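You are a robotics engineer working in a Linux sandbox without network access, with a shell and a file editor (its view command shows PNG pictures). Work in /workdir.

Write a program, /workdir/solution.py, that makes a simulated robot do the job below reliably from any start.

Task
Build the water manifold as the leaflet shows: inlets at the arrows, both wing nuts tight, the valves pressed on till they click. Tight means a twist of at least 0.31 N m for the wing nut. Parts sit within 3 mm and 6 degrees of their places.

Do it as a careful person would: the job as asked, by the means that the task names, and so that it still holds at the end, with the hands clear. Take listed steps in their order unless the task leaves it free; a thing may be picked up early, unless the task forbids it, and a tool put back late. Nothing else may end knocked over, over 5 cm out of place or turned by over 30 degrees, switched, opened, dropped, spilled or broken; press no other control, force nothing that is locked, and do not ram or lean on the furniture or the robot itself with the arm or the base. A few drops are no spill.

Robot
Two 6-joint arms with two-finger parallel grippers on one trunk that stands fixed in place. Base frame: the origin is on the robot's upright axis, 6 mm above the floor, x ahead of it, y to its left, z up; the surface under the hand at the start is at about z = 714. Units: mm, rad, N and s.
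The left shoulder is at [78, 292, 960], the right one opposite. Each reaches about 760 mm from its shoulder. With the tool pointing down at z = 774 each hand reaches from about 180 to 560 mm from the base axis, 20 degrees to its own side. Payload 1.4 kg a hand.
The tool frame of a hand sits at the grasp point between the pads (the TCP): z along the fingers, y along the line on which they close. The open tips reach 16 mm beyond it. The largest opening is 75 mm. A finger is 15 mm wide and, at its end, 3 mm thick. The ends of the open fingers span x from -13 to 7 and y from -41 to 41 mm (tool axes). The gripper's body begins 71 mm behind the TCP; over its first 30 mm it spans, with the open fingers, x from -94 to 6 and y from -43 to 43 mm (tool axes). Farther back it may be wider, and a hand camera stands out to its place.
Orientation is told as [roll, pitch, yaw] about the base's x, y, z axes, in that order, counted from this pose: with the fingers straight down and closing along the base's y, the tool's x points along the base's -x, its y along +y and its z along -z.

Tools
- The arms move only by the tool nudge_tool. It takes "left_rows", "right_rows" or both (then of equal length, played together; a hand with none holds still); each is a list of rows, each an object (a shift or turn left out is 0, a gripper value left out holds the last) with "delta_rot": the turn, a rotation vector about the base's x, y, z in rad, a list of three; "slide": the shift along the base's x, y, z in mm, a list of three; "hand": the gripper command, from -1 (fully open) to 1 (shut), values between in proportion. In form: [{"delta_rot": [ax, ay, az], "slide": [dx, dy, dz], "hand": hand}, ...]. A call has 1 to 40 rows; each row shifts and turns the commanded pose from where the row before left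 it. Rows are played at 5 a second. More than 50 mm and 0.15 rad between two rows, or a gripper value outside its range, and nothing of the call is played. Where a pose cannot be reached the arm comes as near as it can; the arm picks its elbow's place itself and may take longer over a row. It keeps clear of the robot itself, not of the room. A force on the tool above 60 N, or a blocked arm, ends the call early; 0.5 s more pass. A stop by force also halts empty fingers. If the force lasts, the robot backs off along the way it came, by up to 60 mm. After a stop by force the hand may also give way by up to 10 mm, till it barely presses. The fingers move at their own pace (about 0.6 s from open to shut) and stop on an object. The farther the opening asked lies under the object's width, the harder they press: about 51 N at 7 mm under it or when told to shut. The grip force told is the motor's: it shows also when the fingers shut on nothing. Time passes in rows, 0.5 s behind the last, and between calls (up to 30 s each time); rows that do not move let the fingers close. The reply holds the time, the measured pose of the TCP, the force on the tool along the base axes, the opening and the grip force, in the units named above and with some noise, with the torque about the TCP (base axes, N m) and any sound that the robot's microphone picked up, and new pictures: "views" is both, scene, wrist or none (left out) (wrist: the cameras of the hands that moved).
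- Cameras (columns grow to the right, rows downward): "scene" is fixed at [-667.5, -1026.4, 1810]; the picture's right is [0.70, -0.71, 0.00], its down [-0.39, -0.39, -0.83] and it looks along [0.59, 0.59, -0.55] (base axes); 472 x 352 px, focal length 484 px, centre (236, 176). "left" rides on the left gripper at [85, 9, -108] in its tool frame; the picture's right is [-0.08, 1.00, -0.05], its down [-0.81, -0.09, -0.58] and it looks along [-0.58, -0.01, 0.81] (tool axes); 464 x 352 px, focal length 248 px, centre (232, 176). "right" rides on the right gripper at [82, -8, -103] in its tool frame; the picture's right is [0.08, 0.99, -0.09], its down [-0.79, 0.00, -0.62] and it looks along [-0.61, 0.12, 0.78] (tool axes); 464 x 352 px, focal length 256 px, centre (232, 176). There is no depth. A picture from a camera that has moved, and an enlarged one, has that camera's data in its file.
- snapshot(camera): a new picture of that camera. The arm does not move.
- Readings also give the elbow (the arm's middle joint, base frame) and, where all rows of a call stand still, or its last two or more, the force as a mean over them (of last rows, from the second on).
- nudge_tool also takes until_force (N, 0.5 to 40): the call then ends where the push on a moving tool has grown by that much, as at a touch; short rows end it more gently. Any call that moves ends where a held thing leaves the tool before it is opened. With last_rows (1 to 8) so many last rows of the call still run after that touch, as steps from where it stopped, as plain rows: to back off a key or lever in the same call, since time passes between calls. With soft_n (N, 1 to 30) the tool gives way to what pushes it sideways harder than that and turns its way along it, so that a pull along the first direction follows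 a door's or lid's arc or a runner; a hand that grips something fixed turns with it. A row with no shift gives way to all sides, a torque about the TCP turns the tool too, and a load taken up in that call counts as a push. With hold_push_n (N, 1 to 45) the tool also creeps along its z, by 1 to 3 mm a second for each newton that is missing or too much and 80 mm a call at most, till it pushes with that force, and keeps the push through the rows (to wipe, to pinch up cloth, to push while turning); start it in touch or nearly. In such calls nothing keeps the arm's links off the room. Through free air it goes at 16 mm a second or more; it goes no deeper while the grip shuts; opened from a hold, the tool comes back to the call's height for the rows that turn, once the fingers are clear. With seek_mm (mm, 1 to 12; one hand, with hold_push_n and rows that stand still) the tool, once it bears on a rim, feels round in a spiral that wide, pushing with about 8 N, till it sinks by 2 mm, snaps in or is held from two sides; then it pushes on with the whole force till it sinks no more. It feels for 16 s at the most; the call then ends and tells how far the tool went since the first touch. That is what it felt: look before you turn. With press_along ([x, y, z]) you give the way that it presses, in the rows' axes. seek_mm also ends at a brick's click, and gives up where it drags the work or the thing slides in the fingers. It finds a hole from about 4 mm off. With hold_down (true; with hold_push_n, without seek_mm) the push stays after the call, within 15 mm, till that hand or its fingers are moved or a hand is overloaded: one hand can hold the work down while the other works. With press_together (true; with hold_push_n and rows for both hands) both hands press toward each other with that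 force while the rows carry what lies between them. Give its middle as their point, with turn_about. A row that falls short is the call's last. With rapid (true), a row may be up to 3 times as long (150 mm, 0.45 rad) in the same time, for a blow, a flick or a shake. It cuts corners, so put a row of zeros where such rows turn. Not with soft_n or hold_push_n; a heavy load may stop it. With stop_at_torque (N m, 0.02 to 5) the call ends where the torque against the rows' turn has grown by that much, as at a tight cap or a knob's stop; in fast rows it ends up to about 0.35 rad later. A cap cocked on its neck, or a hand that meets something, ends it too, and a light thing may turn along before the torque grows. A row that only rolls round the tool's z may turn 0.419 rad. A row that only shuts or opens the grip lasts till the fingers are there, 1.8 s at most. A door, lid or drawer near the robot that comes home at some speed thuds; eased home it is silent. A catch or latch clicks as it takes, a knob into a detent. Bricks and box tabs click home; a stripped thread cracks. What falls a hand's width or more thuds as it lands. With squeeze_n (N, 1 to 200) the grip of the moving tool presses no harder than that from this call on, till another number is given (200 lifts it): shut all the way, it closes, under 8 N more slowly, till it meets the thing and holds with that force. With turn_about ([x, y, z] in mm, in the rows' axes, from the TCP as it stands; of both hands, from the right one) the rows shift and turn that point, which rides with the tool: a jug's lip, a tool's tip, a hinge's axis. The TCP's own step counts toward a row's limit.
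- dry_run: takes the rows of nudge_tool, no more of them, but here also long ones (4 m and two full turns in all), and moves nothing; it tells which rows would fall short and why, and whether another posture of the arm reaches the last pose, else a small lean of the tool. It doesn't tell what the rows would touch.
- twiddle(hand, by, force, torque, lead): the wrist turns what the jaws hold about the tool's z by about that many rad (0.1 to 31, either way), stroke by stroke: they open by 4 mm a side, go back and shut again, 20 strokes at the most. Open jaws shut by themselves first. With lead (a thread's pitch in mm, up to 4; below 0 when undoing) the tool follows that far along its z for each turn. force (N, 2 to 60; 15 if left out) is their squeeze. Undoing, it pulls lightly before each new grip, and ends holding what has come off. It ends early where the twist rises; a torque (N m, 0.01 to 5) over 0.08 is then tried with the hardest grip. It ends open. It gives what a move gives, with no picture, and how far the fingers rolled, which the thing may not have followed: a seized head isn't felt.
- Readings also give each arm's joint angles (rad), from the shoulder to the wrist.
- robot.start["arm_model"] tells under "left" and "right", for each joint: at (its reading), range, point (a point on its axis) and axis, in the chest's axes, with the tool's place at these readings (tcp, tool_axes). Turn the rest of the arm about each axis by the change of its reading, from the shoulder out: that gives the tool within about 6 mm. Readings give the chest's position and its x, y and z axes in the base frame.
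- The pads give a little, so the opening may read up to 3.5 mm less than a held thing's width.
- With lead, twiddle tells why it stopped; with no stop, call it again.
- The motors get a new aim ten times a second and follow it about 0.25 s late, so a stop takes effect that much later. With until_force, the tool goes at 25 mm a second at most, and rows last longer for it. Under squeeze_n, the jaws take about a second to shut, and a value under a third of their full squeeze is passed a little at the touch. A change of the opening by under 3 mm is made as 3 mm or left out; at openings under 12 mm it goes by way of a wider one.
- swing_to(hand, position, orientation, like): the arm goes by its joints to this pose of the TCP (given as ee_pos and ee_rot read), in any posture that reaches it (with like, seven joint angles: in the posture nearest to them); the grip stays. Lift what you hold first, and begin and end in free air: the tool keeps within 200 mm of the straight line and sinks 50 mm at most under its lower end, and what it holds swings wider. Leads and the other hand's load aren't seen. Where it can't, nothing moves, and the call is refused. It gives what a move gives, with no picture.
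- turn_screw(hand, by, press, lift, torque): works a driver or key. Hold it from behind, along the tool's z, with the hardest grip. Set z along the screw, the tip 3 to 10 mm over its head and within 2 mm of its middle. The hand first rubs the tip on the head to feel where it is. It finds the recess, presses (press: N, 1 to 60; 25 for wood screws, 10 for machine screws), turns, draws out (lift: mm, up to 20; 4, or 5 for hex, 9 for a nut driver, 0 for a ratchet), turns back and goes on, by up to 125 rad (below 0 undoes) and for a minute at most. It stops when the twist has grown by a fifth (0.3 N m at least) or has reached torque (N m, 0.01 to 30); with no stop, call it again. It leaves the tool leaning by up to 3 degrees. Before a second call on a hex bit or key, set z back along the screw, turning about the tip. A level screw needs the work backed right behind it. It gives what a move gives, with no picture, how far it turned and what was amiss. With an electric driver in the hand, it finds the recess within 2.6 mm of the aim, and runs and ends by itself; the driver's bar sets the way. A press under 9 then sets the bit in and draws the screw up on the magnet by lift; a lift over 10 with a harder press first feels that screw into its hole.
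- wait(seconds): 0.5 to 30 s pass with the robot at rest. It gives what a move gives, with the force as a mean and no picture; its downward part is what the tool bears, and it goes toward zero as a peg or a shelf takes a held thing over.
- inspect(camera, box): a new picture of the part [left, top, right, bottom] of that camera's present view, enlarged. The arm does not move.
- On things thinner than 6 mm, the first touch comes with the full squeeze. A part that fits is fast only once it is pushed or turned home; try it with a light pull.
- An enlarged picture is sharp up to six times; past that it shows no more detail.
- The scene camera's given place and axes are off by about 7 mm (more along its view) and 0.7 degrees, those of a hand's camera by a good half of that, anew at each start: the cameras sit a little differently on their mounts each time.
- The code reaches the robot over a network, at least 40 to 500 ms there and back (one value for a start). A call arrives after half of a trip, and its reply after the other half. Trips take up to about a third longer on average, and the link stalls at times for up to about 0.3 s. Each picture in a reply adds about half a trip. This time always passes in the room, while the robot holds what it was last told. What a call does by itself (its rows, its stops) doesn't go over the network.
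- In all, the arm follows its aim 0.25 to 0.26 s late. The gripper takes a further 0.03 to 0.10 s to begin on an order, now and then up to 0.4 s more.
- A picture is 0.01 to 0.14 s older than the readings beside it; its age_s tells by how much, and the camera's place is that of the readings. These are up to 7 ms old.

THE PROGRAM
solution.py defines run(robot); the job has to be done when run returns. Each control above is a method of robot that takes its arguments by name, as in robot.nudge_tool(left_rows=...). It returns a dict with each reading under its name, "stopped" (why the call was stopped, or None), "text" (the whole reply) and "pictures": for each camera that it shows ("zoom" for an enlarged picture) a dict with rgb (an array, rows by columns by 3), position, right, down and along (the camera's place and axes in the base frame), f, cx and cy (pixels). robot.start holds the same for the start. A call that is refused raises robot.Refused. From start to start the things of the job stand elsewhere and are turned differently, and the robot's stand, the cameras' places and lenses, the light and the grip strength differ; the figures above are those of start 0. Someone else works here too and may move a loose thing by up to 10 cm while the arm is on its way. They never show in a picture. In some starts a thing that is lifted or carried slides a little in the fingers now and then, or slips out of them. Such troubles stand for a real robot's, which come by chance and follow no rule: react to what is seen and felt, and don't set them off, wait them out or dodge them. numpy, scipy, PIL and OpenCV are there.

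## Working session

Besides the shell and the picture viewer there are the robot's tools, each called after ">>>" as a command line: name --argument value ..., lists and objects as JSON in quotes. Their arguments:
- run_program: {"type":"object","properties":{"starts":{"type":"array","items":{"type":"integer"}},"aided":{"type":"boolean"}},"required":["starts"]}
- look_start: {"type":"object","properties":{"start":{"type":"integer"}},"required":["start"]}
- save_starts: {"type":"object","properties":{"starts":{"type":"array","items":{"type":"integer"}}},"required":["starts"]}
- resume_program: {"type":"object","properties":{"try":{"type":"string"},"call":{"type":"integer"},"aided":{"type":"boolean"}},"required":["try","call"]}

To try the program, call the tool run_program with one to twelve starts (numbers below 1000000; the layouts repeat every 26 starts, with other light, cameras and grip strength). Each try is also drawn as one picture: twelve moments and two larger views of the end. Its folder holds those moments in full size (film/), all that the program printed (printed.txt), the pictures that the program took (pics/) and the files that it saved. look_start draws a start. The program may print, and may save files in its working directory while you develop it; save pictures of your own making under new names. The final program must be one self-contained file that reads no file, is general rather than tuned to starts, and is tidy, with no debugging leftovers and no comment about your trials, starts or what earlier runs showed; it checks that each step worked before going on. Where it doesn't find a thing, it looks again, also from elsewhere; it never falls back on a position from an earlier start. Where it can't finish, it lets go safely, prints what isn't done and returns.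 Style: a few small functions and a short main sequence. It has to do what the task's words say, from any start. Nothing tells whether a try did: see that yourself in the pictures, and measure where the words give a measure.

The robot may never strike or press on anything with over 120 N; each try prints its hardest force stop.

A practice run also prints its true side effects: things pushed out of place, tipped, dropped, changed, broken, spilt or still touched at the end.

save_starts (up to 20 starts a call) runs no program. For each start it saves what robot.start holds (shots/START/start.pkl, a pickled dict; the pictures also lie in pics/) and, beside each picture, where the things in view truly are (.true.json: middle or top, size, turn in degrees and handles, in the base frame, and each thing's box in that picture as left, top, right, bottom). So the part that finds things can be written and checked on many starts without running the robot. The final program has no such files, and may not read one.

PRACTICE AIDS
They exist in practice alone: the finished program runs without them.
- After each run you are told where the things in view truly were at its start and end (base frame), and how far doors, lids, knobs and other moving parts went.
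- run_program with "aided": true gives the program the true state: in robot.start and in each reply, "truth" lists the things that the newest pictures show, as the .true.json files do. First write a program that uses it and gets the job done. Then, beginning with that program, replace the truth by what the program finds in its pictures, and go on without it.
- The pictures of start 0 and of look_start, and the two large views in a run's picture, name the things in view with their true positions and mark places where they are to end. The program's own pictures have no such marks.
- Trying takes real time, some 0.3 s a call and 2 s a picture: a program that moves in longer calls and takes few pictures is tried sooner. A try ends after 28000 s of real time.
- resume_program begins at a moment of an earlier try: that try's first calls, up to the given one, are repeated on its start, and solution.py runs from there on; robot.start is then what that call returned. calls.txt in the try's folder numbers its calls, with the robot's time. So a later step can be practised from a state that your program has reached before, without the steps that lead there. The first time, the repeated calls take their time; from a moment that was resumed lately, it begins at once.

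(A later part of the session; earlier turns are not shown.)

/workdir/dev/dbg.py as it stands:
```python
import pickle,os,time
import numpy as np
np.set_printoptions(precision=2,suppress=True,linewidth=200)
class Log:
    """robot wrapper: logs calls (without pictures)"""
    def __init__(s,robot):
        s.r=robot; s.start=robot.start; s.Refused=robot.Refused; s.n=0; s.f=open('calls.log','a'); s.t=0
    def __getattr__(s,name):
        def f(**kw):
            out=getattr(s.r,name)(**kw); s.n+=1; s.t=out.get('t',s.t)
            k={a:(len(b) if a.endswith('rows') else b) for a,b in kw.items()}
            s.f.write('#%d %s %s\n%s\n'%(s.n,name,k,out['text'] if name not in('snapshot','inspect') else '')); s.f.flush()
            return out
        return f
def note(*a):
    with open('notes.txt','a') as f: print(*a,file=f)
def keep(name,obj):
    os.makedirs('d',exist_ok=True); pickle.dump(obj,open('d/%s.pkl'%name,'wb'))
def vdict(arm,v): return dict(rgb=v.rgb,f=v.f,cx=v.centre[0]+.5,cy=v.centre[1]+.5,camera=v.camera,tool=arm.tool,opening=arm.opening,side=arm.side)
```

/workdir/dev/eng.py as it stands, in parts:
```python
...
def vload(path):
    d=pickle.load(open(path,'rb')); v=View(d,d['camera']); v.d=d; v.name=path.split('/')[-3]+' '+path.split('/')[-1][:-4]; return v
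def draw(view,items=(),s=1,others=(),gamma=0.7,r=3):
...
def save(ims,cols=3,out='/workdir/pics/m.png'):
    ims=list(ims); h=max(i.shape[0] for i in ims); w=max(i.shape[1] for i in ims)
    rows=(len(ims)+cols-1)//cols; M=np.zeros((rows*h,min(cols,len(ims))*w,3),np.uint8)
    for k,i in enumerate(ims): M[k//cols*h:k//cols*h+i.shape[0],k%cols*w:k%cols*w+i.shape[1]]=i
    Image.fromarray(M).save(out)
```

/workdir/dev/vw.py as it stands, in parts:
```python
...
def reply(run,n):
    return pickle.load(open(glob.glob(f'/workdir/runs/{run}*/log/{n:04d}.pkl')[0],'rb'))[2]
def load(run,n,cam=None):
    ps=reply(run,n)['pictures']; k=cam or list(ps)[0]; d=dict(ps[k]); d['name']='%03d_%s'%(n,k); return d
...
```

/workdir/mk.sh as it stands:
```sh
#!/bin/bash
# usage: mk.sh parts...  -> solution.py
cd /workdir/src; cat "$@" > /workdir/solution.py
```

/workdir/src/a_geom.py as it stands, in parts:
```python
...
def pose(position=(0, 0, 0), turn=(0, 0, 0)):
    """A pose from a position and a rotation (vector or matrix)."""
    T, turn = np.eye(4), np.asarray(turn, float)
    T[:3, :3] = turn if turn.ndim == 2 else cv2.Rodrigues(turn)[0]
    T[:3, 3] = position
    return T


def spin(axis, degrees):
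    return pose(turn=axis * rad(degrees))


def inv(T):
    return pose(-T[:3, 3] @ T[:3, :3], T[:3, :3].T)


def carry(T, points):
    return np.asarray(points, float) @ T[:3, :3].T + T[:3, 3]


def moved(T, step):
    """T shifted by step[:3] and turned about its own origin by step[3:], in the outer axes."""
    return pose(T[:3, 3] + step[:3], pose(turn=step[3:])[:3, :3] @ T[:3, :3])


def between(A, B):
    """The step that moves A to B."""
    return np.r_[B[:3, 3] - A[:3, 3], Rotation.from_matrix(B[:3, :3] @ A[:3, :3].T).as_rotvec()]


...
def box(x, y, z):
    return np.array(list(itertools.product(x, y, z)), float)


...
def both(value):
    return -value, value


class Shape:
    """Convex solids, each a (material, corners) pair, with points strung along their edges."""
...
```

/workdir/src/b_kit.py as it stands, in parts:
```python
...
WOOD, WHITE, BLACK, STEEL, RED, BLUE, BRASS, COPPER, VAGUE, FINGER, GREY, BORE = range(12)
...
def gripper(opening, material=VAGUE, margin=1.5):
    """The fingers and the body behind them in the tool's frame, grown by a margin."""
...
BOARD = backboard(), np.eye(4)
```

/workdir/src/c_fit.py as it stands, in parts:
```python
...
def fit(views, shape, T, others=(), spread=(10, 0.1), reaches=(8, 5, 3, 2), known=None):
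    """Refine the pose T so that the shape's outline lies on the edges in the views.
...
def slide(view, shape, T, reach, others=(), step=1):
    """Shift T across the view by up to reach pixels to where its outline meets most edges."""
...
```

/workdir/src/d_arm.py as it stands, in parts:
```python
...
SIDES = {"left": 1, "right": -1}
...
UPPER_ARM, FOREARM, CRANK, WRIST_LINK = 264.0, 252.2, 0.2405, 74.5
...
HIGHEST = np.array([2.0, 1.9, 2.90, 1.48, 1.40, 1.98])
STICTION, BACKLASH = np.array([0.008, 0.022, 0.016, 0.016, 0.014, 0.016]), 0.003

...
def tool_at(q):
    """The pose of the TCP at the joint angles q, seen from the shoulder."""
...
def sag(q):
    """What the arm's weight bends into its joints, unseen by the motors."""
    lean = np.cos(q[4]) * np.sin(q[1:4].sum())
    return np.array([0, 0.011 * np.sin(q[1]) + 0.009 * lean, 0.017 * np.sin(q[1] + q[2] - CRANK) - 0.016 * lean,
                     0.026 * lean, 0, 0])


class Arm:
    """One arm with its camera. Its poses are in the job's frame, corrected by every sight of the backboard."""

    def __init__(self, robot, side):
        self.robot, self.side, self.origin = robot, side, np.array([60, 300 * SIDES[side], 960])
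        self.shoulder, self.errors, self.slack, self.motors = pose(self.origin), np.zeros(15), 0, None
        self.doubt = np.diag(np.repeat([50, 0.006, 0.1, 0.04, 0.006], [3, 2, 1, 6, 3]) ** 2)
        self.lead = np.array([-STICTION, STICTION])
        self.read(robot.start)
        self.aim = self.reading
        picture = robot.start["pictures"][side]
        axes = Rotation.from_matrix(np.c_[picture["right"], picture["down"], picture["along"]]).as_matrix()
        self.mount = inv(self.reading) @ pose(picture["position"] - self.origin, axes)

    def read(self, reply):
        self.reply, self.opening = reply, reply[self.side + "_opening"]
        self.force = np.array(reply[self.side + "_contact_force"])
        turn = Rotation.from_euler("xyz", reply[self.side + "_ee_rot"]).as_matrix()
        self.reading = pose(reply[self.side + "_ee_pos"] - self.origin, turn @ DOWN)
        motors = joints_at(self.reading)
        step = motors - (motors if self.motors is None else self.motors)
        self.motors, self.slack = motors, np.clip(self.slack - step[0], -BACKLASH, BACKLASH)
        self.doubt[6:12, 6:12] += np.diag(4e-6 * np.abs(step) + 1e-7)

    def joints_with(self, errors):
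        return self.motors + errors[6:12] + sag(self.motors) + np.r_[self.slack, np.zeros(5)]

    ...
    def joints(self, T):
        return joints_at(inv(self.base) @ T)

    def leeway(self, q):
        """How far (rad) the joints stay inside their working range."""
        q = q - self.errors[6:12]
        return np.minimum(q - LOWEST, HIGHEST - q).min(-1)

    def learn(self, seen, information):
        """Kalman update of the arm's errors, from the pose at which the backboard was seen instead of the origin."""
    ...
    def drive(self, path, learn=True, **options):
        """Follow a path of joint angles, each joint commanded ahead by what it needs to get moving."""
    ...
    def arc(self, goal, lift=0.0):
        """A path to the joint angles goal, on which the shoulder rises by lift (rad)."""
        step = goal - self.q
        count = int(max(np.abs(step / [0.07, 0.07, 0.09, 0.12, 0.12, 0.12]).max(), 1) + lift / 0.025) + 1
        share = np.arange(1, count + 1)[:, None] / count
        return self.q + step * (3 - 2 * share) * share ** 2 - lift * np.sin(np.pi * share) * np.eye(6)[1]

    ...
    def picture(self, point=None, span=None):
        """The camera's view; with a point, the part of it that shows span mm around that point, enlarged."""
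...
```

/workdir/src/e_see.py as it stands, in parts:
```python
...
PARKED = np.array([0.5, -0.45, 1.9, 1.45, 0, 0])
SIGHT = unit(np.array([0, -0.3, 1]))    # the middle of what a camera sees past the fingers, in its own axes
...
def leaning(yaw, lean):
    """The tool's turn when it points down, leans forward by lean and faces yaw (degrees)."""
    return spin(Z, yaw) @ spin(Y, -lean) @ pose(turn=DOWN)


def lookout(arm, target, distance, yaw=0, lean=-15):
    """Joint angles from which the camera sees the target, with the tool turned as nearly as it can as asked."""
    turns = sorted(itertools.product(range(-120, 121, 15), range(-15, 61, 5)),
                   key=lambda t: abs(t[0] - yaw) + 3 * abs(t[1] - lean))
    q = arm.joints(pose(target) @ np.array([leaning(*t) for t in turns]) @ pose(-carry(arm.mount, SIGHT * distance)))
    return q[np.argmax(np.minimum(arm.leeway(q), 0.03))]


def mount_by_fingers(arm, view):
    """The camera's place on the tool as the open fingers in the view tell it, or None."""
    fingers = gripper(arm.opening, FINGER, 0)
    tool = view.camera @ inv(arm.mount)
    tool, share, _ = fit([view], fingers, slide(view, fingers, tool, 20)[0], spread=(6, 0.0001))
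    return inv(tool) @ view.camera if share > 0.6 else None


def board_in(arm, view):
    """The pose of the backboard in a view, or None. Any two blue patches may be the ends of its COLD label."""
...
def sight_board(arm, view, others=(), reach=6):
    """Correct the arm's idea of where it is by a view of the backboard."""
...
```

View /workdir/pics/m.png

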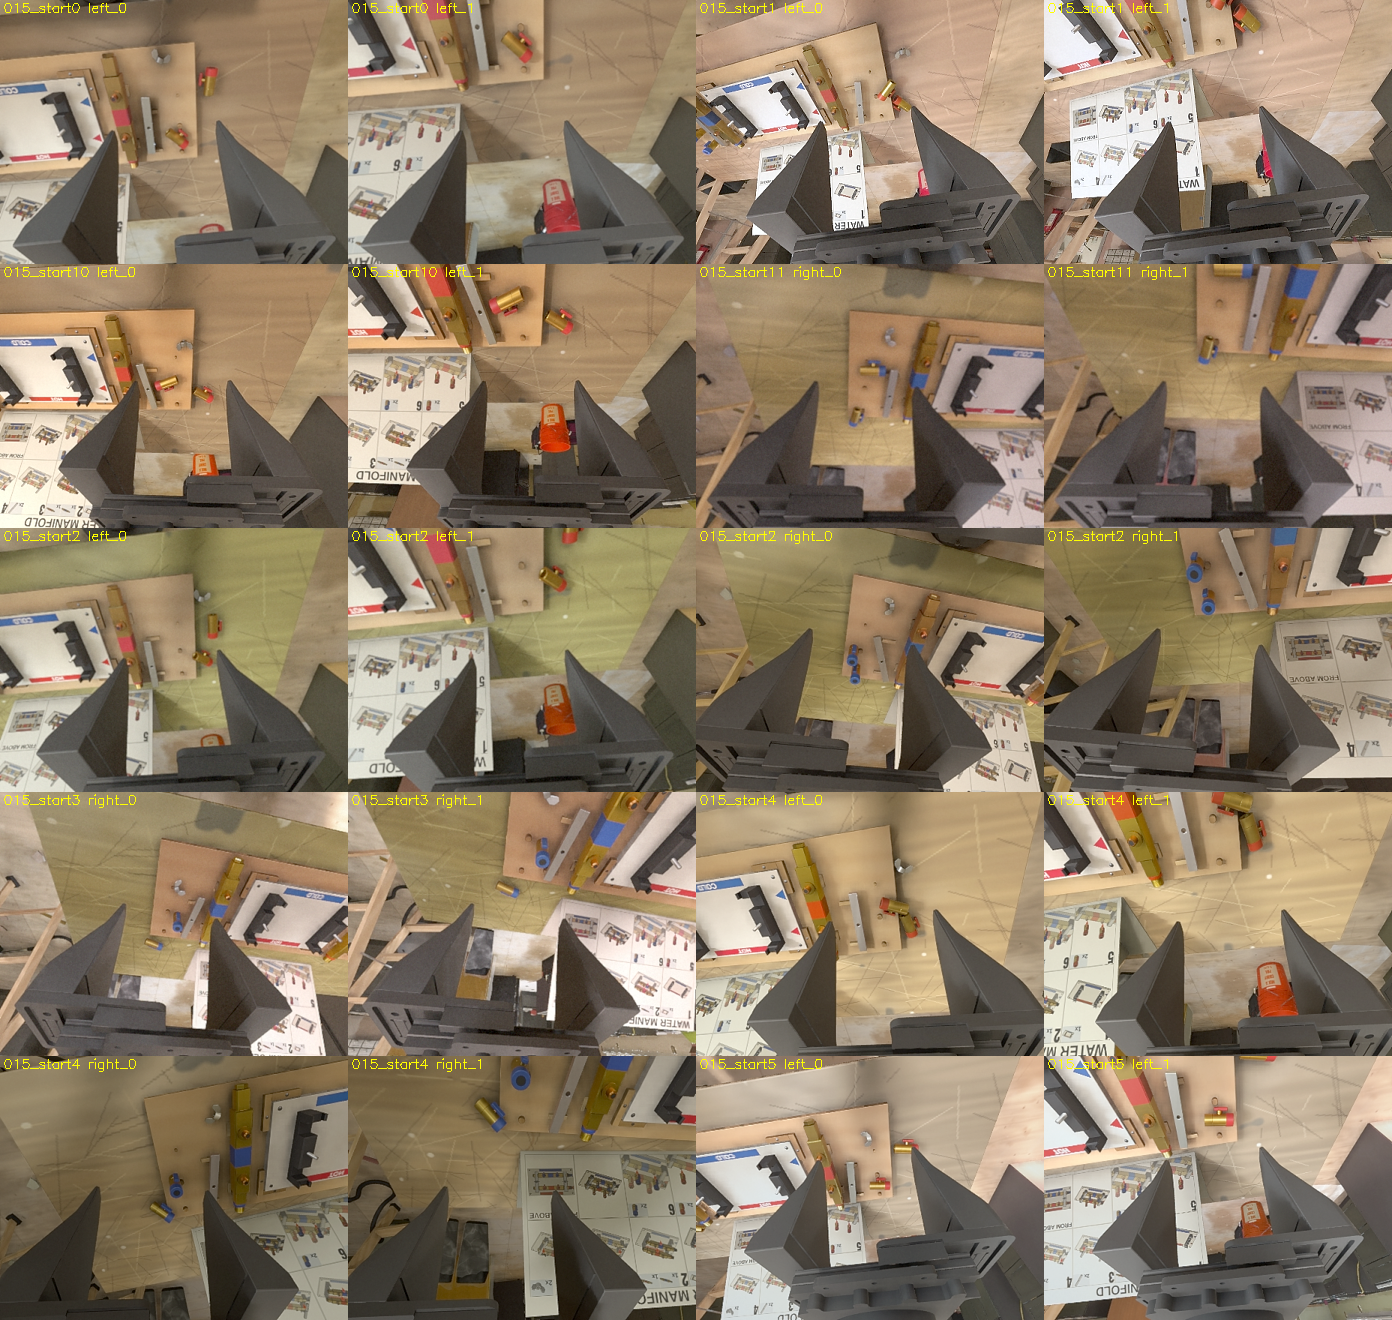

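```bash
cd /workdir/dev && python3 - <<'EOF'
import glob,re,numpy as np
np.set_printoptions(precision=2,suppress=True)
A=[]
for f in glob.glob('../runs/015*/notes.txt'):
    A+=[list(map(float,re.search(r'innov \[(.*)\] (.*)',l).group(1).split()))+[float(l.split()[-1])] for l in open(f) if 'innov' in l]
A=np.array(A).reshape(-1,5,7); print(np.sqrt((A**2).mean(0))); print(A[...,6].min())
EOF
cat > t2.py <<'EOF'
from eng import *
vs=[vload(f) for f in sorted(glob.glob('../runs/015*/d/*_0.pkl'))]
def contrast(v):
    t=np.clip(v.tones*[60,60,60]+[-100,110,150],0,255).astype(np.uint8)
    return v.tones-(cv2.medianBlur(t,51)-np.array([-100,110,150]))/60
ims=[]
for v in vs[:12]:
    c=contrast(v); ims.append(np.clip(np.dstack([c[...,1]*300,np.abs(c[...,0])*100,c[...,2]*600]),0,255).astype(np.uint8)[:260])
save(ims)
EOF
python3 t2.py
```

```text
[[4.22 6.99 6.18 0.41 0.62 0.6  0.93]
 [2.16 2.11 3.13 0.38 0.55 0.27 0.92]
 [3.27 2.55 7.36 0.66 0.51 0.8  0.89]
 [3.49 2.24 5.12 0.67 0.42 0.73 0.89]
 [2.45 1.34 4.27 0.16 0.83 0.55 0.93]]
0.27
```

View /workdir/pics/m.png

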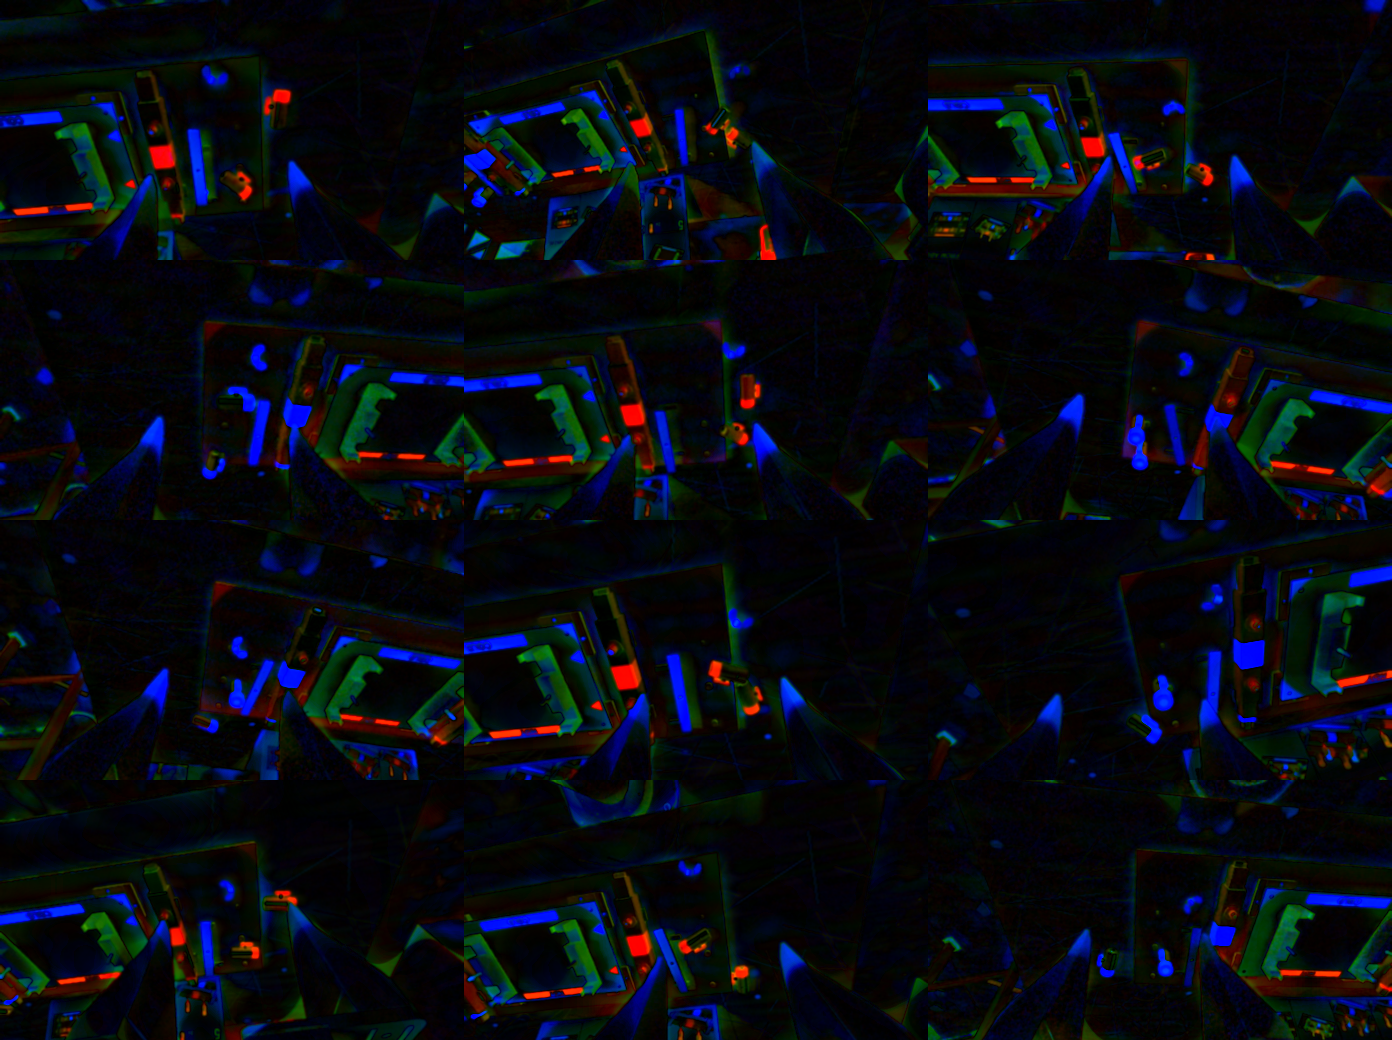

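```bash
cd /workdir/runs && grep -h -B3 -A2 " 0.27$" 015*/notes.txt; grep -h "^\[0" 015*/notes.txt; grep -h innov 015_start{4,6}/notes.txt
```

```text
left [-82.09  -4.76 184.79] [-0.77  0.89  0.6   1.47  0.29 -0.98] innov [ -6.98  -5.33 -10.69  -0.79   1.95  -0.74] 0.3
left [ -6.61  94.14 162.29] [-0.46  0.93  0.62  1.45 -0.31  1.11] innov [ 11.    -5.68 -28.29  -1.86   0.99   3.06] 0.35
left [-134.23   12.8   144.74] [-0.92  0.34  1.74  0.59  0.53 -0.77] innov [ -9.07  -3.06 -14.95   1.14   1.31   2.74] 0.33
left [-37.03  30.54 147.55] [-0.63  0.91  0.73  1.23  0.02 -0.08] innov [ 4.11 -4.41 15.35 -0.41 -2.77  2.05] 0.27
[0.07 0.03 0.11] 8 [-28.59 -38.85  -2.94] [  2.29  -2.31 -18.06  -2.91  14.56  12.37  11.61 137.85  -1.59  -3.09  -0.92  -0.01]
[0.07 0.03 0.2 ] 7 [15.43 -7.09 -2.37] [ 16.44  -0.42 -19.17  -0.64 -25.19  -6.82  44.41   2.16 -18.38  -3.05   2.03  -0.51]
[0.07 0.03 0.11] 8 [-28.59 -38.85  -2.94] [  2.29  -2.31 -18.06  -2.91  14.56  12.37  11.61 137.85  -1.59  -3.09  -0.92  -0.01]
[0.07 0.03 0.25] 6 [ 13.4    3.22 -11.72] [  6.98  -4.04 -29.35  -5.13 -28.73  -7.77  41.4    2.25 -37.91   2.06  -4.85   2.84]
[0.05 0.03 0.13] 7 [ 1.63  5.4  -4.97] [-17.77  -5.15  -6.17  -2.6  -22.56  -2.98  16.95  12.22 -10.54  -0.37   0.92  -0.66]
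[0.08 0.03 0.21] 8 [-20.59  14.73 -15.28] [  9.29  -6.31 -16.27 -10.29 -28.25   0.17 -29.46  32.4  -23.22   9.83   7.35   0.17]
[0.08 0.04 0.23] 8 [-41.61 -11.46  -1.01] [  -3.93  -10.66  -93.23  -13.75  -18.37   14.98  -74.98   25.35 -101.39   -8.33    1.62   -3.99]
[0.06 0.02 0.1 ] 6 [ 27.97 -24.65  -4.86] [ -8.9   -4.48  20.43   5.21 -27.33  -0.04  28.83  65.91  30.57   5.35   2.73   3.15]
[0.13 0.06 0.26] 7 [ 2.72  1.48 -9.94] [ 13.11  -5.18  -0.14  -0.13 -19.36 -17.68  29.34 -10.56  -7.51   2.52   2.78   0.61]
[0.06 0.04 0.17] 6 [-12.41  18.94  -9.24] [-11.17  -6.4  -40.55  -8.93 -20.29  -5.37  12.37   1.08 -40.07  -9.18  -1.7   -6.2 ]
[0.08 0.03 0.4 ] 6 [  5.56 -19.12  -0.83] [ 14.61  -4.52  25.52  -4.54 -27.96  -2.05  47.16   1.19  20.06   9.37   0.98   5.4 ]
[0.02 0.02 0.09] 7 [15.59 -9.64 -5.29] [ 12.28  -3.39 -32.85  -3.74 -21.44 -10.72  50.38  30.69 -27.22   4.31   3.95   1.9 ]
[0.03 0.02 0.14] 6 [-14.94  -7.84  -9.81] [-12.65   1.5   -7.86  -4.07 -25.88  -5.21 -20.66  12.28  -9.34   1.66   0.78  -0.41]
[0.06 0.03 0.13] 6 [-15.84 -15.34  -8.28] [ 12.79  -1.94  55.38  10.77 -28.75   5.63   0.29 -15.41  58.51   3.98   0.13   4.54]
[0.11 0.03 0.25] 6 [  1.68 -11.15 -15.44] [  3.58   1.43 -21.82   1.07 -43.95   4.6   27.49  41.   -16.24   4.73   4.04   1.56]
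[0.06 0.02 0.17] 7 [ -9.17 -19.89 -16.94] [ -8.39  -2.94  20.78   3.72 -24.48  -7.16 -18.14   6.46  27.85  -4.39   3.06   0.6 ]
left [-18.15  44.2  168.53] [-0.77  0.78  1.04  1.06  0.08 -0.3 ] innov [-0.08  0.84 -0.64  0.08  0.01 -0.13] 0.95
left [  2.9   60.58 201.46] [-0.54  0.85  0.87  1.41 -0.26 -1.64] innov [-0.78 -1.17 -0.95 -0.43  0.14 -0.29] 0.97
left [ 30.77  67.16 178.04] [-0.64  0.89  0.78  1.3  -0.31  1.1 ] innov [-0.72 -3.44  0.43 -0.73  0.14 -0.01] 0.93
left [-122.43   39.7   147.19] [-1.13  0.44  1.69  0.73  0.62 -1.09] innov [ 1.84 -3.    4.49 -0.52 -0.08  0.15] 0.93
left [ -3.82  34.92 151.79] [-0.76  1.04  0.59  1.34  0.04 -0.29] innov [-2.04  0.74 -2.15  0.13  0.49 -0.09] 0.97
right [ -9.73 -56.23 169.13] [ 0.44  0.44  1.56  0.88  0.03 -0.1 ] innov [-1.69  1.89 -0.56 -0.06  0.6   0.1 ] 0.94
right [-17.89 -40.23 209.37] [0.37 0.55 1.23 1.36 0.01 1.1 ] innov [ 1.36 -2.53 -2.19 -0.17 -0.05  0.39] 0.96
right [ 39.72 -56.55 184.57] [ 0.35  0.66  1.12  1.34  0.35 -1.53] innov [ 2.57  1.66 -0.08  0.24 -0.58 -0.05] 0.93
right [-114.84  -45.74  173.53] [ 0.73 -0.19  2.35  0.42 -0.4   0.54] innov [ 3.24  0.42 -1.88  0.78 -0.11 -0.17] 0.92
right [ 29.28 -28.48 153.86] [ 0.46  0.94  0.8   1.4   0.01 -0.12] innov [-2.42 -0.17 -0.09 -0.01  0.51  0.05] 0.97
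left [-16.92  46.66 162.96] [-0.61  0.52  1.51  0.87  0.04 -0.12] innov [-2.92  3.71  1.12 -0.31  0.33  0.21] 0.96
left [-18.38  32.21 215.23] [-0.53  0.58  1.2   1.37  0.01 -1.38] innov [-2.44 -1.07 -2.12 -0.42  0.38  0.09] 0.95
left [ 30.78  67.01 187.72] [-0.47  0.57  1.28  1.18 -0.33  1.26] innov [ 0.66 -2.58  0.02 -0.54  0.08 -0.07] 0.94
left [-121.76   37.57  171.28] [-1.01  0.07  2.11  0.59  0.58 -0.97] innov [ 4.28  2.78 -1.26 -0.11 -0.23  0.18] 0.92
left [ 21.83  26.71 158.18] [-0.57  1.    0.69  1.44 -0.01 -0.13] innov [-1.52 -0.63 -0.62  0.02  0.59 -0.03] 0.97
right [-32.69 -60.4  154.88] [ 0.64  0.56  1.46  0.86 -0.    0.03] innov [-1.23  1.27 -2.24 -0.52 -0.03 -0.1 ] 0.96
right [-30.89  -1.91 198.67] [0.65 0.78 0.94 1.42 0.   1.61] innov [ 0.51 -0.28  0.08  0.15 -0.17  0.11] 0.97
right [ 35.43 -87.19 158.91] [ 0.49  0.84  0.98  1.27  0.34 -1.41] innov [-1.9   2.21  0.01  0.31  0.27  0.21] 0.92
right [-134.22  -39.36  130.89] [ 1.    0.18  2.18  0.33 -0.52  0.78] innov [ 3.55  2.92  4.54  0.89 -0.36 -0.17] 0.9
right [ -6.88 -39.74 143.95] [0.64 0.9  0.91 1.22 0.01 0.03] innov [-2.36 -0.49 -1.8  -0.12  0.55  0.14] 0.95
```

```bash
cd /workdir && cat >> src/e_see.py <<'EOF'


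def park(arm):
    arm.drive(arm.arc(PARKED * [SIDES[arm.side], 1, 1, 1, 1, 1]))


def find_board(arm):
    """Find the backboard, and by it and by the fingers how the arm and its camera truly stand."""
    side, mounts = SIDES[arm.side], []

    def look(*where):
        arm.drive(arm.arc(lookout(arm, *where)))
        view = arm.picture()
        mounts.extend(mount for mount in [mount_by_fingers(arm, view)] if mount is not None)
        arm.mount[:3, 3] = np.median(mounts or [arm.mount], 0)[:3, 3]
        view.camera = arm.camera
        return view

    for x, y in ((400, 0), (480, 0), (320, 0), (420, 200), (420, -200)):
        T = board_in(arm, look((x, y, 750), 400, -30 * side, 5))
        if T is not None:
            break
    else:
        raise Trouble("the backboard was not found")
    level = pose(T[:3, 3], Z * np.arctan2(T[1, 0], T[0, 0]))
    arm.shoulder = inv(level) @ arm.shoulder
    arm.learn(inv(level) @ T, np.diag(np.repeat([3, 0.02], 3) ** -2))
    for distance, yaw, lean in ((260, -30, 15), (300, 50, 0), (280, -100, 20), (300, 0, 40), (240, -30, -10)):
        sight_board(arm, look((0, 20 * side, 30), distance, yaw * side, lean), reach=20)
EOF
cat > src/x_cal.py <<'EOF'

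import sys; sys.path.insert(0,'/workdir/dev')
from dbg import *
def run(robot):
    rb=Log(robot); arms={s:Arm(rb,s) for s in SIDES}; rng=np.random.default_rng(int(robot.start['left_ee_pos'][0])); rec=[]
    for A in arms.values(): park(A)
    for s,A in arms.items():
        find_board(A); n=0; H=[A.motors]
        while n<45:
            G=pose(rng.uniform((-40,-80,30),(40,80,30)))@leaning(rng.uniform(-150,150),rng.uniform(-35,65))@pose(-carry(A.mount,SIGHT*rng.uniform(200,300)))
            q=A.joints(G)
            if A.leeway(q)<.02: continue
            path=A.arc(q); pts=np.vstack([carry(A.base@tool_at(p),np.vstack([box((-7,7),(-41,41),(16,)),box((-96,10),(-75,75),(-50,-200)),box((70,125),(-30,30),(-90,-140))])) for p in path])
            if pts[:,2].min()<95 or (pts[:,0]-pts[:,2]*.7).max()>140: continue
            n+=1; A.drive(path); H.append(A.motors); v=A.picture(); o=[(gripper(75,margin=3),A.tool)]
            T,_=slide(v,*BOARD,20,o); T,sh,inf=fit([v],BOARD[0],T,o,(20,.05),(10,5,3,2,2))
            rec.append(dict(side=s,H=np.array(H),cam=inv(T)@A.camera,mount=A.mount.copy(),share=sh,inf=inf,shoulder=A.shoulder,reply={k:x for k,x in A.reply.items() if k!='pictures'},aim=A.aim,T=T))
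            if sh>.6: A.learn(T,inf)
        park(A)
    keep('rec',rec)
EOF
./mk.sh a_geom.py b_kit.py c_fit.py d_arm.py e_see.py x_cal.py
```

```text
(no output)
```

>>> run_program --starts '[0,13,22]'

```text
start 0: the program ran to its end; ended at 506 s after 211 calls; force stops 0; side effects: none; picture: runs/016_start0/film.png
truly, at the start (base frame, mm): red manifold bar middle [402.0, 173.0, 752.0], turned -178.0 degrees; blue manifold bar middle [415.0, -237.0, 752.0], turned -178.0 degrees; clamp strap middle [426.0, 224.0, 742.0], turned 89.0 degrees; clamp strap middle [455.0, -297.0, 742.0], turned 93.0 degrees; wing nut middle [288.0, 261.0, 736.0], turned -115.0 degrees; wing nut middle [318.0, -321.0, 736.0], turned -37.0 degrees; red valve middle [340.0, 351.0, 724.0], turned -89.0 degrees; red valve middle [457.0, 287.0, 739.0], turned 144.0 degrees; blue valve middle [472.0, -338.0, 756.0], turned -80.0 degrees; blue valve middle [583.0, -347.0, 724.0], turned -16.0 degrees; manifold backboard middle [409.0, -32.0, 763.0], turned -88.0 degrees; manifold job board middle [409.0, -32.0, 726.0], turned -88.0 degrees; work light middle [158.0, -712.0, 882.0], turned -42.0 degrees
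truly, at the end (base frame, mm): red manifold bar middle [402.0, 173.0, 752.0], turned -178.0 degrees; blue manifold bar middle [415.0, -237.0, 752.0], turned -178.0 degrees; clamp strap middle [426.0, 224.0, 742.0], turned 89.0 degrees; clamp strap middle [455.0, -297.0, 742.0], turned 93.0 degrees; wing nut middle [318.0, -321.0, 736.0], turned -37.0 degrees; red valve middle [340.0, 351.0, 724.0], turned -89.0 degrees; red valve middle [457.0, 287.0, 739.0], turned 144.0 degrees; blue valve middle [472.0, -338.0, 756.0], turned -80.0 degrees; blue valve middle [583.0, -347.0, 724.0], turned -16.0 degrees; work light battery release button middle [15.0, -784.0, 1029.0], slid to -0.0 (shut 0.0, open 3.0)
truly, parts that move: work light battery release button slides from 0 (shut) to 3 (open) mm: -0 at the start, -0 to -0 on the way, -0 at the end

start 13: the program ran to its end; ended at 472 s after 212 calls; force stops 0; side effects: none; picture: runs/016_start13/film.png
truly, at the start (base frame, mm): red manifold bar middle [392.0, 212.0, 755.0], turned -177.0 degrees; blue manifold bar middle [416.0, -197.0, 755.0], turned -177.0 degrees; clamp strap middle [425.0, 282.0, 745.0], turned 95.0 degrees; clamp strap middle [442.0, -250.0, 743.0], turned 110.0 degrees; wing nut middle [315.0, 387.0, 724.0], turned 155.0 degrees; wing nut middle [315.0, -261.0, 739.0], turned -150.0 degrees; red valve middle [438.0, 420.0, 727.0], turned -180.0 degrees; red valve middle [522.0, 379.0, 731.0], turned 46.0 degrees; blue valve middle [458.0, -297.0, 759.0], turned -81.0 degrees; blue valve middle [561.0, -300.0, 738.0], turned 38.0 degrees; work light middle [170.0, -679.0, 885.0], turned -41.0 degrees; manifold backboard middle [404.0, 8.0, 766.0], turned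 -87.0 degrees; manifold job board middle [404.0, 8.0, 729.0], turned -87.0 degrees
truly, at the end (base frame, mm): red manifold bar middle [392.0, 212.0, 755.0], turned -177.0 degrees; blue manifold bar middle [416.0, -197.0, 755.0], turned -177.0 degrees; clamp strap middle [425.0, 282.0, 745.0], turned 95.0 degrees; clamp strap middle [442.0, -250.0, 743.0], turned 110.0 degrees; wing nut middle [315.0, 387.0, 724.0], turned 155.0 degrees; wing nut middle [315.0, -261.0, 739.0], turned -150.0 degrees; red valve middle [438.0, 420.0, 727.0], turned -180.0 degrees; red valve middle [522.0, 379.0, 731.0], turned 46.0 degrees; blue valve middle [458.0, -297.0, 759.0], turned -81.0 degrees; blue valve middle [561.0, -300.0, 738.0], turned 38.0 degrees; work light middle [170.0, -679.0, 885.0], turned -41.0 degrees

start 22: the program ran to its end; ended at 472 s after 214 calls; force stops 0; side effects: none; picture: runs/016_start22/film.png
truly, at the start (base frame, mm): red manifold bar middle [414.0, -195.0, 766.0], turned 4.0 degrees; blue manifold bar middle [387.0, 214.0, 766.0], turned -176.0 degrees; clamp strap middle [406.0, 266.0, 753.0], turned 90.0 degrees; clamp strap middle [441.0, -265.0, 753.0], turned 85.0 degrees; wing nut middle [281.0, 315.0, 749.0], turned 84.0 degrees; wing nut middle [327.0, -261.0, 749.0], turned 48.0 degrees; red valve middle [448.0, 369.0, 752.0], turned 33.0 degrees; red valve middle [490.0, 430.0, 737.0], turned 118.0 degrees; blue valve middle [452.0, -310.0, 769.0], turned -86.0 degrees; blue valve middle [536.0, -356.0, 741.0], turned -76.0 degrees; manifold backboard middle [401.0, 9.0, 777.0], turned -86.0 degrees; manifold job board middle [401.0, 9.0, 740.0], turned -86.0 degrees; work light middle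 [172.0, -679.0, 896.0], turned -40.0 degrees; manifold leaflet middle [652.0, 26.0, 860.0], turned -86.0 degrees
truly, at the end (base frame, mm): red manifold bar middle [414.0, -195.0, 766.0], turned 4.0 degrees; blue manifold bar middle [387.0, 214.0, 766.0], turned -176.0 degrees; clamp strap middle [406.0, 266.0, 753.0], turned 90.0 degrees; clamp strap middle [441.0, -265.0, 753.0], turned 85.0 degrees; wing nut middle [281.0, 315.0, 749.0], turned 84.0 degrees; wing nut middle [327.0, -261.0, 749.0], turned 48.0 degrees; red valve middle [448.0, 369.0, 752.0], turned 33.0 degrees; red valve middle [490.0, 430.0, 737.0], turned 118.0 degrees; blue valve middle [452.0, -310.0, 769.0], turned -86.0 degrees; blue valve middle [536.0, -356.0, 741.0], turned -76.0 degrees; work light middle [172.0, -679.0, 896.0], turned -40.0 degrees
```

```bash
cd /workdir/dev && cat > t3.py <<'EOF'
from eng import *
D=[]
for k,f in enumerate(sorted(glob.glob('../runs/016*/d/rec.pkl'))):
    for o in pickle.load(open(f,'rb')):
        o['g']=2*k+(o['side']=='right')
        if o['share']>.75: D.append(o)
print(len(D), 'KF innov rms',np.sqrt((np.array([between(np.eye(4),o['T']) for o in D])**2).mean(0))*[1,1,1,57,57,57])
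def play(h,w):
    s=np.zeros(6)
    for d in np.diff(h,axis=0): s=np.clip(s-d,-w,w)
    return s/w
for o in D:
    q=o['q']=o['H'][-1]; T=tool_at(q); ahead=np.array([np.cos(q[0]),np.sin(q[0]),0]); across=np.cross(Z,ahead)
    a=[q[1],q[1]+q[2]-CRANK,q[1:4].sum()]; link=np.sin(a[2])*ahead+np.cos(a[2])*Z; pivot=np.cross(across,link)
    z,x=T[:3,2],T[:3,0]; tq=lambda ax,v:np.cross(v,-Z)@ax
    o['f']=dict(up=np.sin(a[0]),fo=np.sin(a[1]),foc=np.cos(a[1]),li=np.sin(a[2]),pz=tq(across,z),px=tq(across,x),rz=tq(pivot,z),rx=tq(pivot,x),w=tq(z,x),one=1,**{'b%d'%j:v for j,v in enumerate(play(o['H'],.003))},**{'q%d'%j:v for j,v in enumerate(q)})
    for k in('pz','rz','w','li','up'): o['f']['t'+k]=np.tanh(o['f'][k]/.05)
def solve(feat,show=False):
    nf=len(feat); n=nf+6*18; x=np.zeros(n)
    pr=np.r_[np.full(nf,.1),np.tile(np.repeat([50,.003,.1,.05,.007,.5],[3,2,1,6,3,3]),6)]
    for it in range(3):
        A=[];E=[]
        for o in D:
            i=nf+18*o['g']; e=x[i:i+18]; M=np.zeros((6,nf))
            for k,(j,v) in enumerate(feat): M[j,k]=o['f'][v]
            cam=lambda e:moved(o['shoulder'],e[:6])@tool_at(o['q']+e[6:12]+M@x[:nf])@pose(e[15:],e[12:15])@o['mount']
            back=inv(cam(e))
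            if it<2 and 'J2' not in o: o['J']=np.array([between(np.eye(4),cam(e+s)@back) for s in np.eye(18)*1e-5]).T*1e5
            if it==2: o['J2']=1
            a=np.zeros((6,n)); a[:,i:i+18]=o['J']; a[:,:nf]=o['J'][:,6:12]@M
            W=np.diag([1,1,1,150,150,150])/.5; A.append(W@a); E.append(W@(between(np.eye(4),o['cam']@back)+a@x))
        A=np.vstack(A);E=np.concatenate(E); Hi=np.linalg.inv(A.T@A+np.diag(pr**-2.)); x=Hi@A.T@E
    r=E-A@x; e=r.reshape(-1,6)*.5
    print('rms',np.sqrt((e**2).mean(0))/[1,1,1,2.62,2.62,2.62],' '.join('%d%s=%.1f'%(j,v,k*1e3) for (j,v),k in zip(feat,x)))
    if show: print((x[nf:].reshape(6,18)*np.repeat([1,1e3,1],[3,12,3])).round(1))
    G=[]
    for j in range(6):
        for v in D[0]['f']:
            c=np.concatenate([W@o['J'][:,6+j]*o['f'][v] for o in D]); G.append(((c@r)**2/(c@c-c@A@Hi@(A.T@c)+100),j,v))
    return sorted(G)[::-1]
feat=[(0,'b0'),(1,'up'),(2,'fo'),(3,'pz')]
for i in range(12):
    G=solve(feat); print([(int(g),j,v) for g,j,v in G[:4]]); feat.append(G[0][1:])
solve(feat,True)
EOF
python3 t3.py
```

```text
270 KF innov rms [1.33 1.29 1.15 0.23 0.26 0.19]
rms [0.71 0.72 0.57 0.15 0.15 0.13] 0b0=2.7 1up=1.6 2fo=11.1 3pz=9.3
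[(425, 1, 'b1'), (377, 2, 'b3'), (353, 4, 'b4'), (351, 2, 'b1')]
rms [0.65 0.68 0.32 0.14 0.14 0.13] 0b0=2.7 1up=7.0 2fo=6.7 3pz=10.3 1b1=1.6
[(350, 4, 'b4'), (246, 0, 'b4'), (182, 3, 'tpz'), (181, 3, 'tli')]
rms [0.6  0.55 0.31 0.12 0.13 0.12] 0b0=3.3 1up=5.8 2fo=8.5 3pz=12.3 1b1=1.6 4b4=2.1
[(182, 3, 'tpz'), (182, 3, 'tli'), (140, 3, 'b3'), (115, 2, 'b3')]
rms [0.53 0.49 0.3  0.11 0.12 0.12] 0b0=3.3 1up=4.4 2fo=1.7 3pz=4.0 1b1=1.5 4b4=2.1 3tpz=2.4
[(75, 3, 'b3'), (72, 5, 'b5'), (59, 2, 'b3'), (53, 4, 'rx')]
rms [0.49 0.47 0.3  0.11 0.12 0.12] 0b0=3.3 1up=4.2 2fo=4.0 3pz=4.1 1b1=1.3 4b4=2.1 3tpz=2.0 3b3=0.8
[(79, 5, 'b5'), (49, 4, 'trz'), (46, 4, 'rx'), (45, 0, 'trz')]
rms [0.48 0.46 0.31 0.11 0.11 0.09] 0b0=3.4 1up=4.4 2fo=4.9 3pz=4.4 1b1=1.3 4b4=2.1 3tpz=1.9 3b3=0.9 5b5=1.7
[(46, 4, 'trz'), (38, 4, 'rx'), (37, 3, 'px'), (35, 0, 'trz')]
rms [0.47 0.43 0.3  0.11 0.11 0.09] 0b0=3.3 1up=4.9 2fo=5.3 3pz=5.6 1b1=1.3 4b4=1.9 3tpz=1.9 3b3=0.9 5b5=1.7 4trz=-1.1
[(30, 3, 'px'), (26, 4, 'rx'), (21, 4, 'q5'), (14, 4, 'q0')]
rms [0.46 0.42 0.31 0.1  0.11 0.09] 0b0=3.3 1up=4.9 2fo=8.5 3pz=8.3 1b1=1.3 4b4=1.8 3tpz=2.0 3b3=0.8 5b5=1.6 4trz=-1.0 3px=1.6
[(11, 4, 'q0'), (10, 2, 'b2'), (9, 3, 'b2'), (5, 4, 'fo')]
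rms [0.46 0.42 0.31 0.1  0.11 0.09] 0b0=3.3 1up=4.2 2fo=7.5 3pz=7.5 1b1=1.3 4b4=1.9 3tpz=2.0 3b3=0.8 5b5=1.6 4trz=-1.1 3px=1.5 4q0=-3.7
[(10, 2, 'b2'), (9, 3, 'b2'), (6, 4, 'fo'), (5, 4, 'foc')]
rms [0.45 0.41 0.3  0.11 0.11 0.09] 0b0=3.3 1up=4.3 2fo=6.6 3pz=7.5 1b1=1.5 4b4=1.9 3tpz=2.0 3b3=1.0 5b5=1.6 4trz=-1.1 3px=1.5 4q0=-3.6 2b2=0.4
[(6, 4, 'fo'), (5, 0, 'fo'), (5, 4, 'foc'), (4, 1, 'tup')]
rms [0.45 0.41 0.3  0.11 0.11 0.09] 0b0=3.3 1up=4.3 2fo=6.5 3pz=7.5 1b1=1.5 4b4=1.9 3tpz=2.0 3b3=1.0 5b5=1.6 4trz=-1.2 3px=1.5 4q0=-3.8 2b2=0.4 4fo=-4.8
[(10, 0, 'b1'), (8, 4, 'b1'), (6, 4, 'up'), (6, 4, 'q1')]
rms [0.44 0.4  0.3  0.1  0.11 0.09] 0b0=3.3 1up=4.3 2fo=6.6 3pz=7.5 1b1=1.5 4b4=1.9 3tpz=2.0 3b3=1.1 5b5=1.7 4trz=-1.1 3px=1.5 4q0=-4.0 2b2=0.4 4fo=-7.0 0b1=-0.2
[(5, 0, 'tup'), (4, 4, 'tup'), (4, 1, 'tup'), (4, 4, 'q4')]
rms [0.44 0.4  0.31 0.1  0.11 0.09] 0b0=3.3 1up=4.3 2fo=6.5 3pz=7.5 1b1=1.5 4b4=1.9 3tpz=2.0 3b3=1.1 5b5=1.7 4trz=-1.1 3px=1.5 4q0=-4.0 2b2=0.4 4fo=-9.1 0b1=-0.2 0tup=0.8
[[ 17.8  -8.4  -1.5   7.2  -1.7 -20.7  -4.3  -6.5  -0.8  45.3  10.1 -22.8  -6.5   1.6  -1.2   0.2   0.1  -0.5]
 [ -5.4 -17.3  -7.3  -7.   -3.2   2.8  -0.4  -2.4  -4.7 -13.5  40.5  10.3   8.8  -0.    0.5   0.   -0.   -0.2]
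 [  3.1  23.2  -5.9   6.6 -13.5  -7.7   0.2   6.7  -4.6 -13.7 -33.  -17.1   1.   -4.1   1.3   0.3  -0.2   0. ]
 [-18.  -12.4  -9.4  -5.6 -15.3  33.1   7.4  11.6  -8.6 -20.6 -27.7  35.7  -4.6  -4.4   0.3   0.2   0.1   0.2]
 [-18.8  -3.5  -8.9   5.9  -5.6   6.3   3.2   0.4  -8.6  -3.6  30.4   9.   -3.6  -0.4   0.8   0.2  -0.1  -0.6]
 [ -6.7  16.1  -4.5  -6.1  -5.5 -11.7  -4.8  -9.    5.4  14.3  -7.3 -17.6   2.9   6.1  -1.1  -0.1   0.1  -0.5]]
```

```bash
cd /workdir/dev && python3 - <<'EOF'
s=open('t3.py').read()
s=s[:s.index("feat=[(0,'b0')")].replace("[50,.003,.1,.05,.007,.5]","[50,.02,.1,.05,.007,.5]")
s+="G=solve([(j,'b%d'%j) for j in range(6)]+[(1,'up'),(2,'fo'),(3,'pz'),(3,'tpz')],True); print([(int(g),j,v) for g,j,v in G[:4]])\n"
exec(s)
EOF
```

```text
270 KF innov rms [1.33 1.29 1.15 0.23 0.26 0.19]
rms [0.47 0.45 0.29 0.11 0.11 0.09] 0b0=3.4 1b1=1.5 2b2=0.4 3b3=1.1 4b4=2.2 5b5=1.7 1up=4.0 2fo=3.5 3pz=4.0 3tpz=2.0
[[ 17.7  -8.5  -1.6   6.5  -3.6 -19.2  -4.8  -4.2   1.8  45.5   3.8 -22.6  -6.4   1.9  -1.4   0.2   0.1  -0.7]
 [ -5.1 -17.6  -6.9  -6.3  -5.9   3.4   0.9   0.5  -0.1 -15.5  29.8  11.3   8.8   0.    0.5   0.   -0.   -0.3]
 [  3.1  23.2  -6.3   4.5 -16.9  -5.5  -1.4  11.1  -1.9 -14.  -39.2 -17.1   1.   -3.8   1.1   0.2  -0.2  -0.4]
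 [-18.2 -12.7 -10.   -3.2 -20.6  33.6   8.4  18.6  -7.6 -20.3 -38.9  36.1  -4.6  -4.1   0.6   0.2   0.   -0.2]
 [-18.6  -3.5  -9.2   5.6  -7.3   8.    2.    1.6  -4.7  -4.5  23.7   9.   -3.7  -0.5   0.5   0.1  -0.   -0.9]
 [ -6.6  15.8  -4.7  -5.1  -7.7 -11.9  -3.   -6.1   7.9  14.3 -18.8 -17.1   2.9   6.4  -0.8  -0.1   0.1  -0.8]]
[(60, 4, 'trz'), (37, 0, 'trz'), (34, 4, 'rx'), (33, 4, 'rz')]
```

```bash
cd /workdir && python3 - <<'EOF'
p='/workdir/src/d_arm.py'; s=open(p).read()
s=s.replace("STICTION, BACKLASH = np.array([0.008, 0.022, 0.016, 0.016, 0.014, 0.016]), 0.003","STICTION = np.array([0.008, 0.023, 0.016, 0.017, 0.016, 0.017])\nBACKLASH = np.array([0.0034, 0.0015, 0.0004, 0.0011, 0.0022, 0.0017])")
old=s[s.index("    return np.array([0, 0.011"):s.index("class Arm")]
s=s.replace(old,"    return 0.004 * np.array([0, np.sin(q[1]), np.sin(q[1] + q[2] - CRANK), lean + np.tanh(20 * lean) / 2, 0, 0])\n\n\n")
s=s.replace("np.repeat([50, 0.006, 0.1, 0.04, 0.006], [3, 2, 1, 6, 3])","np.repeat([50, 0.012, 0.1, 0.015, 0.05, 0.006], [3, 2, 1, 3, 3, 3])")
s=s.replace("self.slack - step[0],","self.slack - step,").replace(" + np.r_[self.slack, np.zeros(5)]"," + self.slack")
s=s.replace("np.diag(4e-6 * np.abs(step) + 1e-7)","np.diag(1e-6 * np.repeat([1, 4], 3) * (np.abs(step).max() + 0.05))")
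open(p,'w').write(s)
EOF
cd dev && cat > t4.py <<'EOF'
from eng import *
import types,json
sheet=Shape([(WHITE,box((0,297),both(210),(-.5,0)))],6); ims=[]
for st in (0,4,6,11,2,8):
    v=vload('../runs/015_start%d/d/right_first.pkl'%st) if st!=2 else vload('../runs/014_start0/d/left_first.pkl'); A=types.SimpleNamespace(opening=75,tool=v.d['tool']); B=board_in(A,v)
    if B is None: continue
    o=[(gripper(75,margin=4),A.tool)]
    R=[fit([v],sheet,B@pose((x,y,-10))@spin(Y,-58),o,(20,.05),(12,10,8,5,3,2)) for x in(160,185) for y in range(-150,100,25)]
    T,q,_=max(R,key=lambda r:r[1]); print(st,round(q,2),between(np.eye(4),inv(B)@T)*[1,1,1,57,57,57]); ims.append(draw(v,[(sheet,T)],1,o))
save(ims)
for st in (4,14): print([t for t in json.load(open(f'../shots/{st}/pics/000_right.true.json'))['things']+json.load(open(f'../shots/{st}/pics/000_scene.true.json'))['things'] if 'leaf' in t['name']][:1])
EOF
python3 t4.py
```

```text
0 1.0 [166.47 -30.46  -7.32   0.   -57.72  -0.82]
4 1.0 [ 163.28 -107.21   -0.4    -0.25  -57.88    2.22]
6 0.81 [176.88  76.33 -17.76  -0.19 -57.7    0.72]
11 0.92 [173.85  81.8  -18.39  -0.43 -57.68   1.96]
2 1.0 [164.83 -29.56  -5.81  -0.59 -57.88  -0.95]
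8 0.99 [150.63 -29.9   -8.08   0.52 -58.11  -0.07]
[{'name': 'manifold leaflet', 'centre': [702.0, -159.0, 855.0], 'size': [420.0, 193.0, 265.0], 'yaw': -83.0, 'tilt': 0, 'foot_top_z': [722.0, 988.0], 'box': [0, 246, 271, 352]}]
[{'name': 'manifold leaflet', 'centre': [674.0, -105.0, 844.0], 'size': [420.0, 193.0, 265.0], 'yaw': -93.0, 'tilt': 0, 'foot_top_z': [712.0, 977.0], 'box': [32, 169, 293, 352]}]
```

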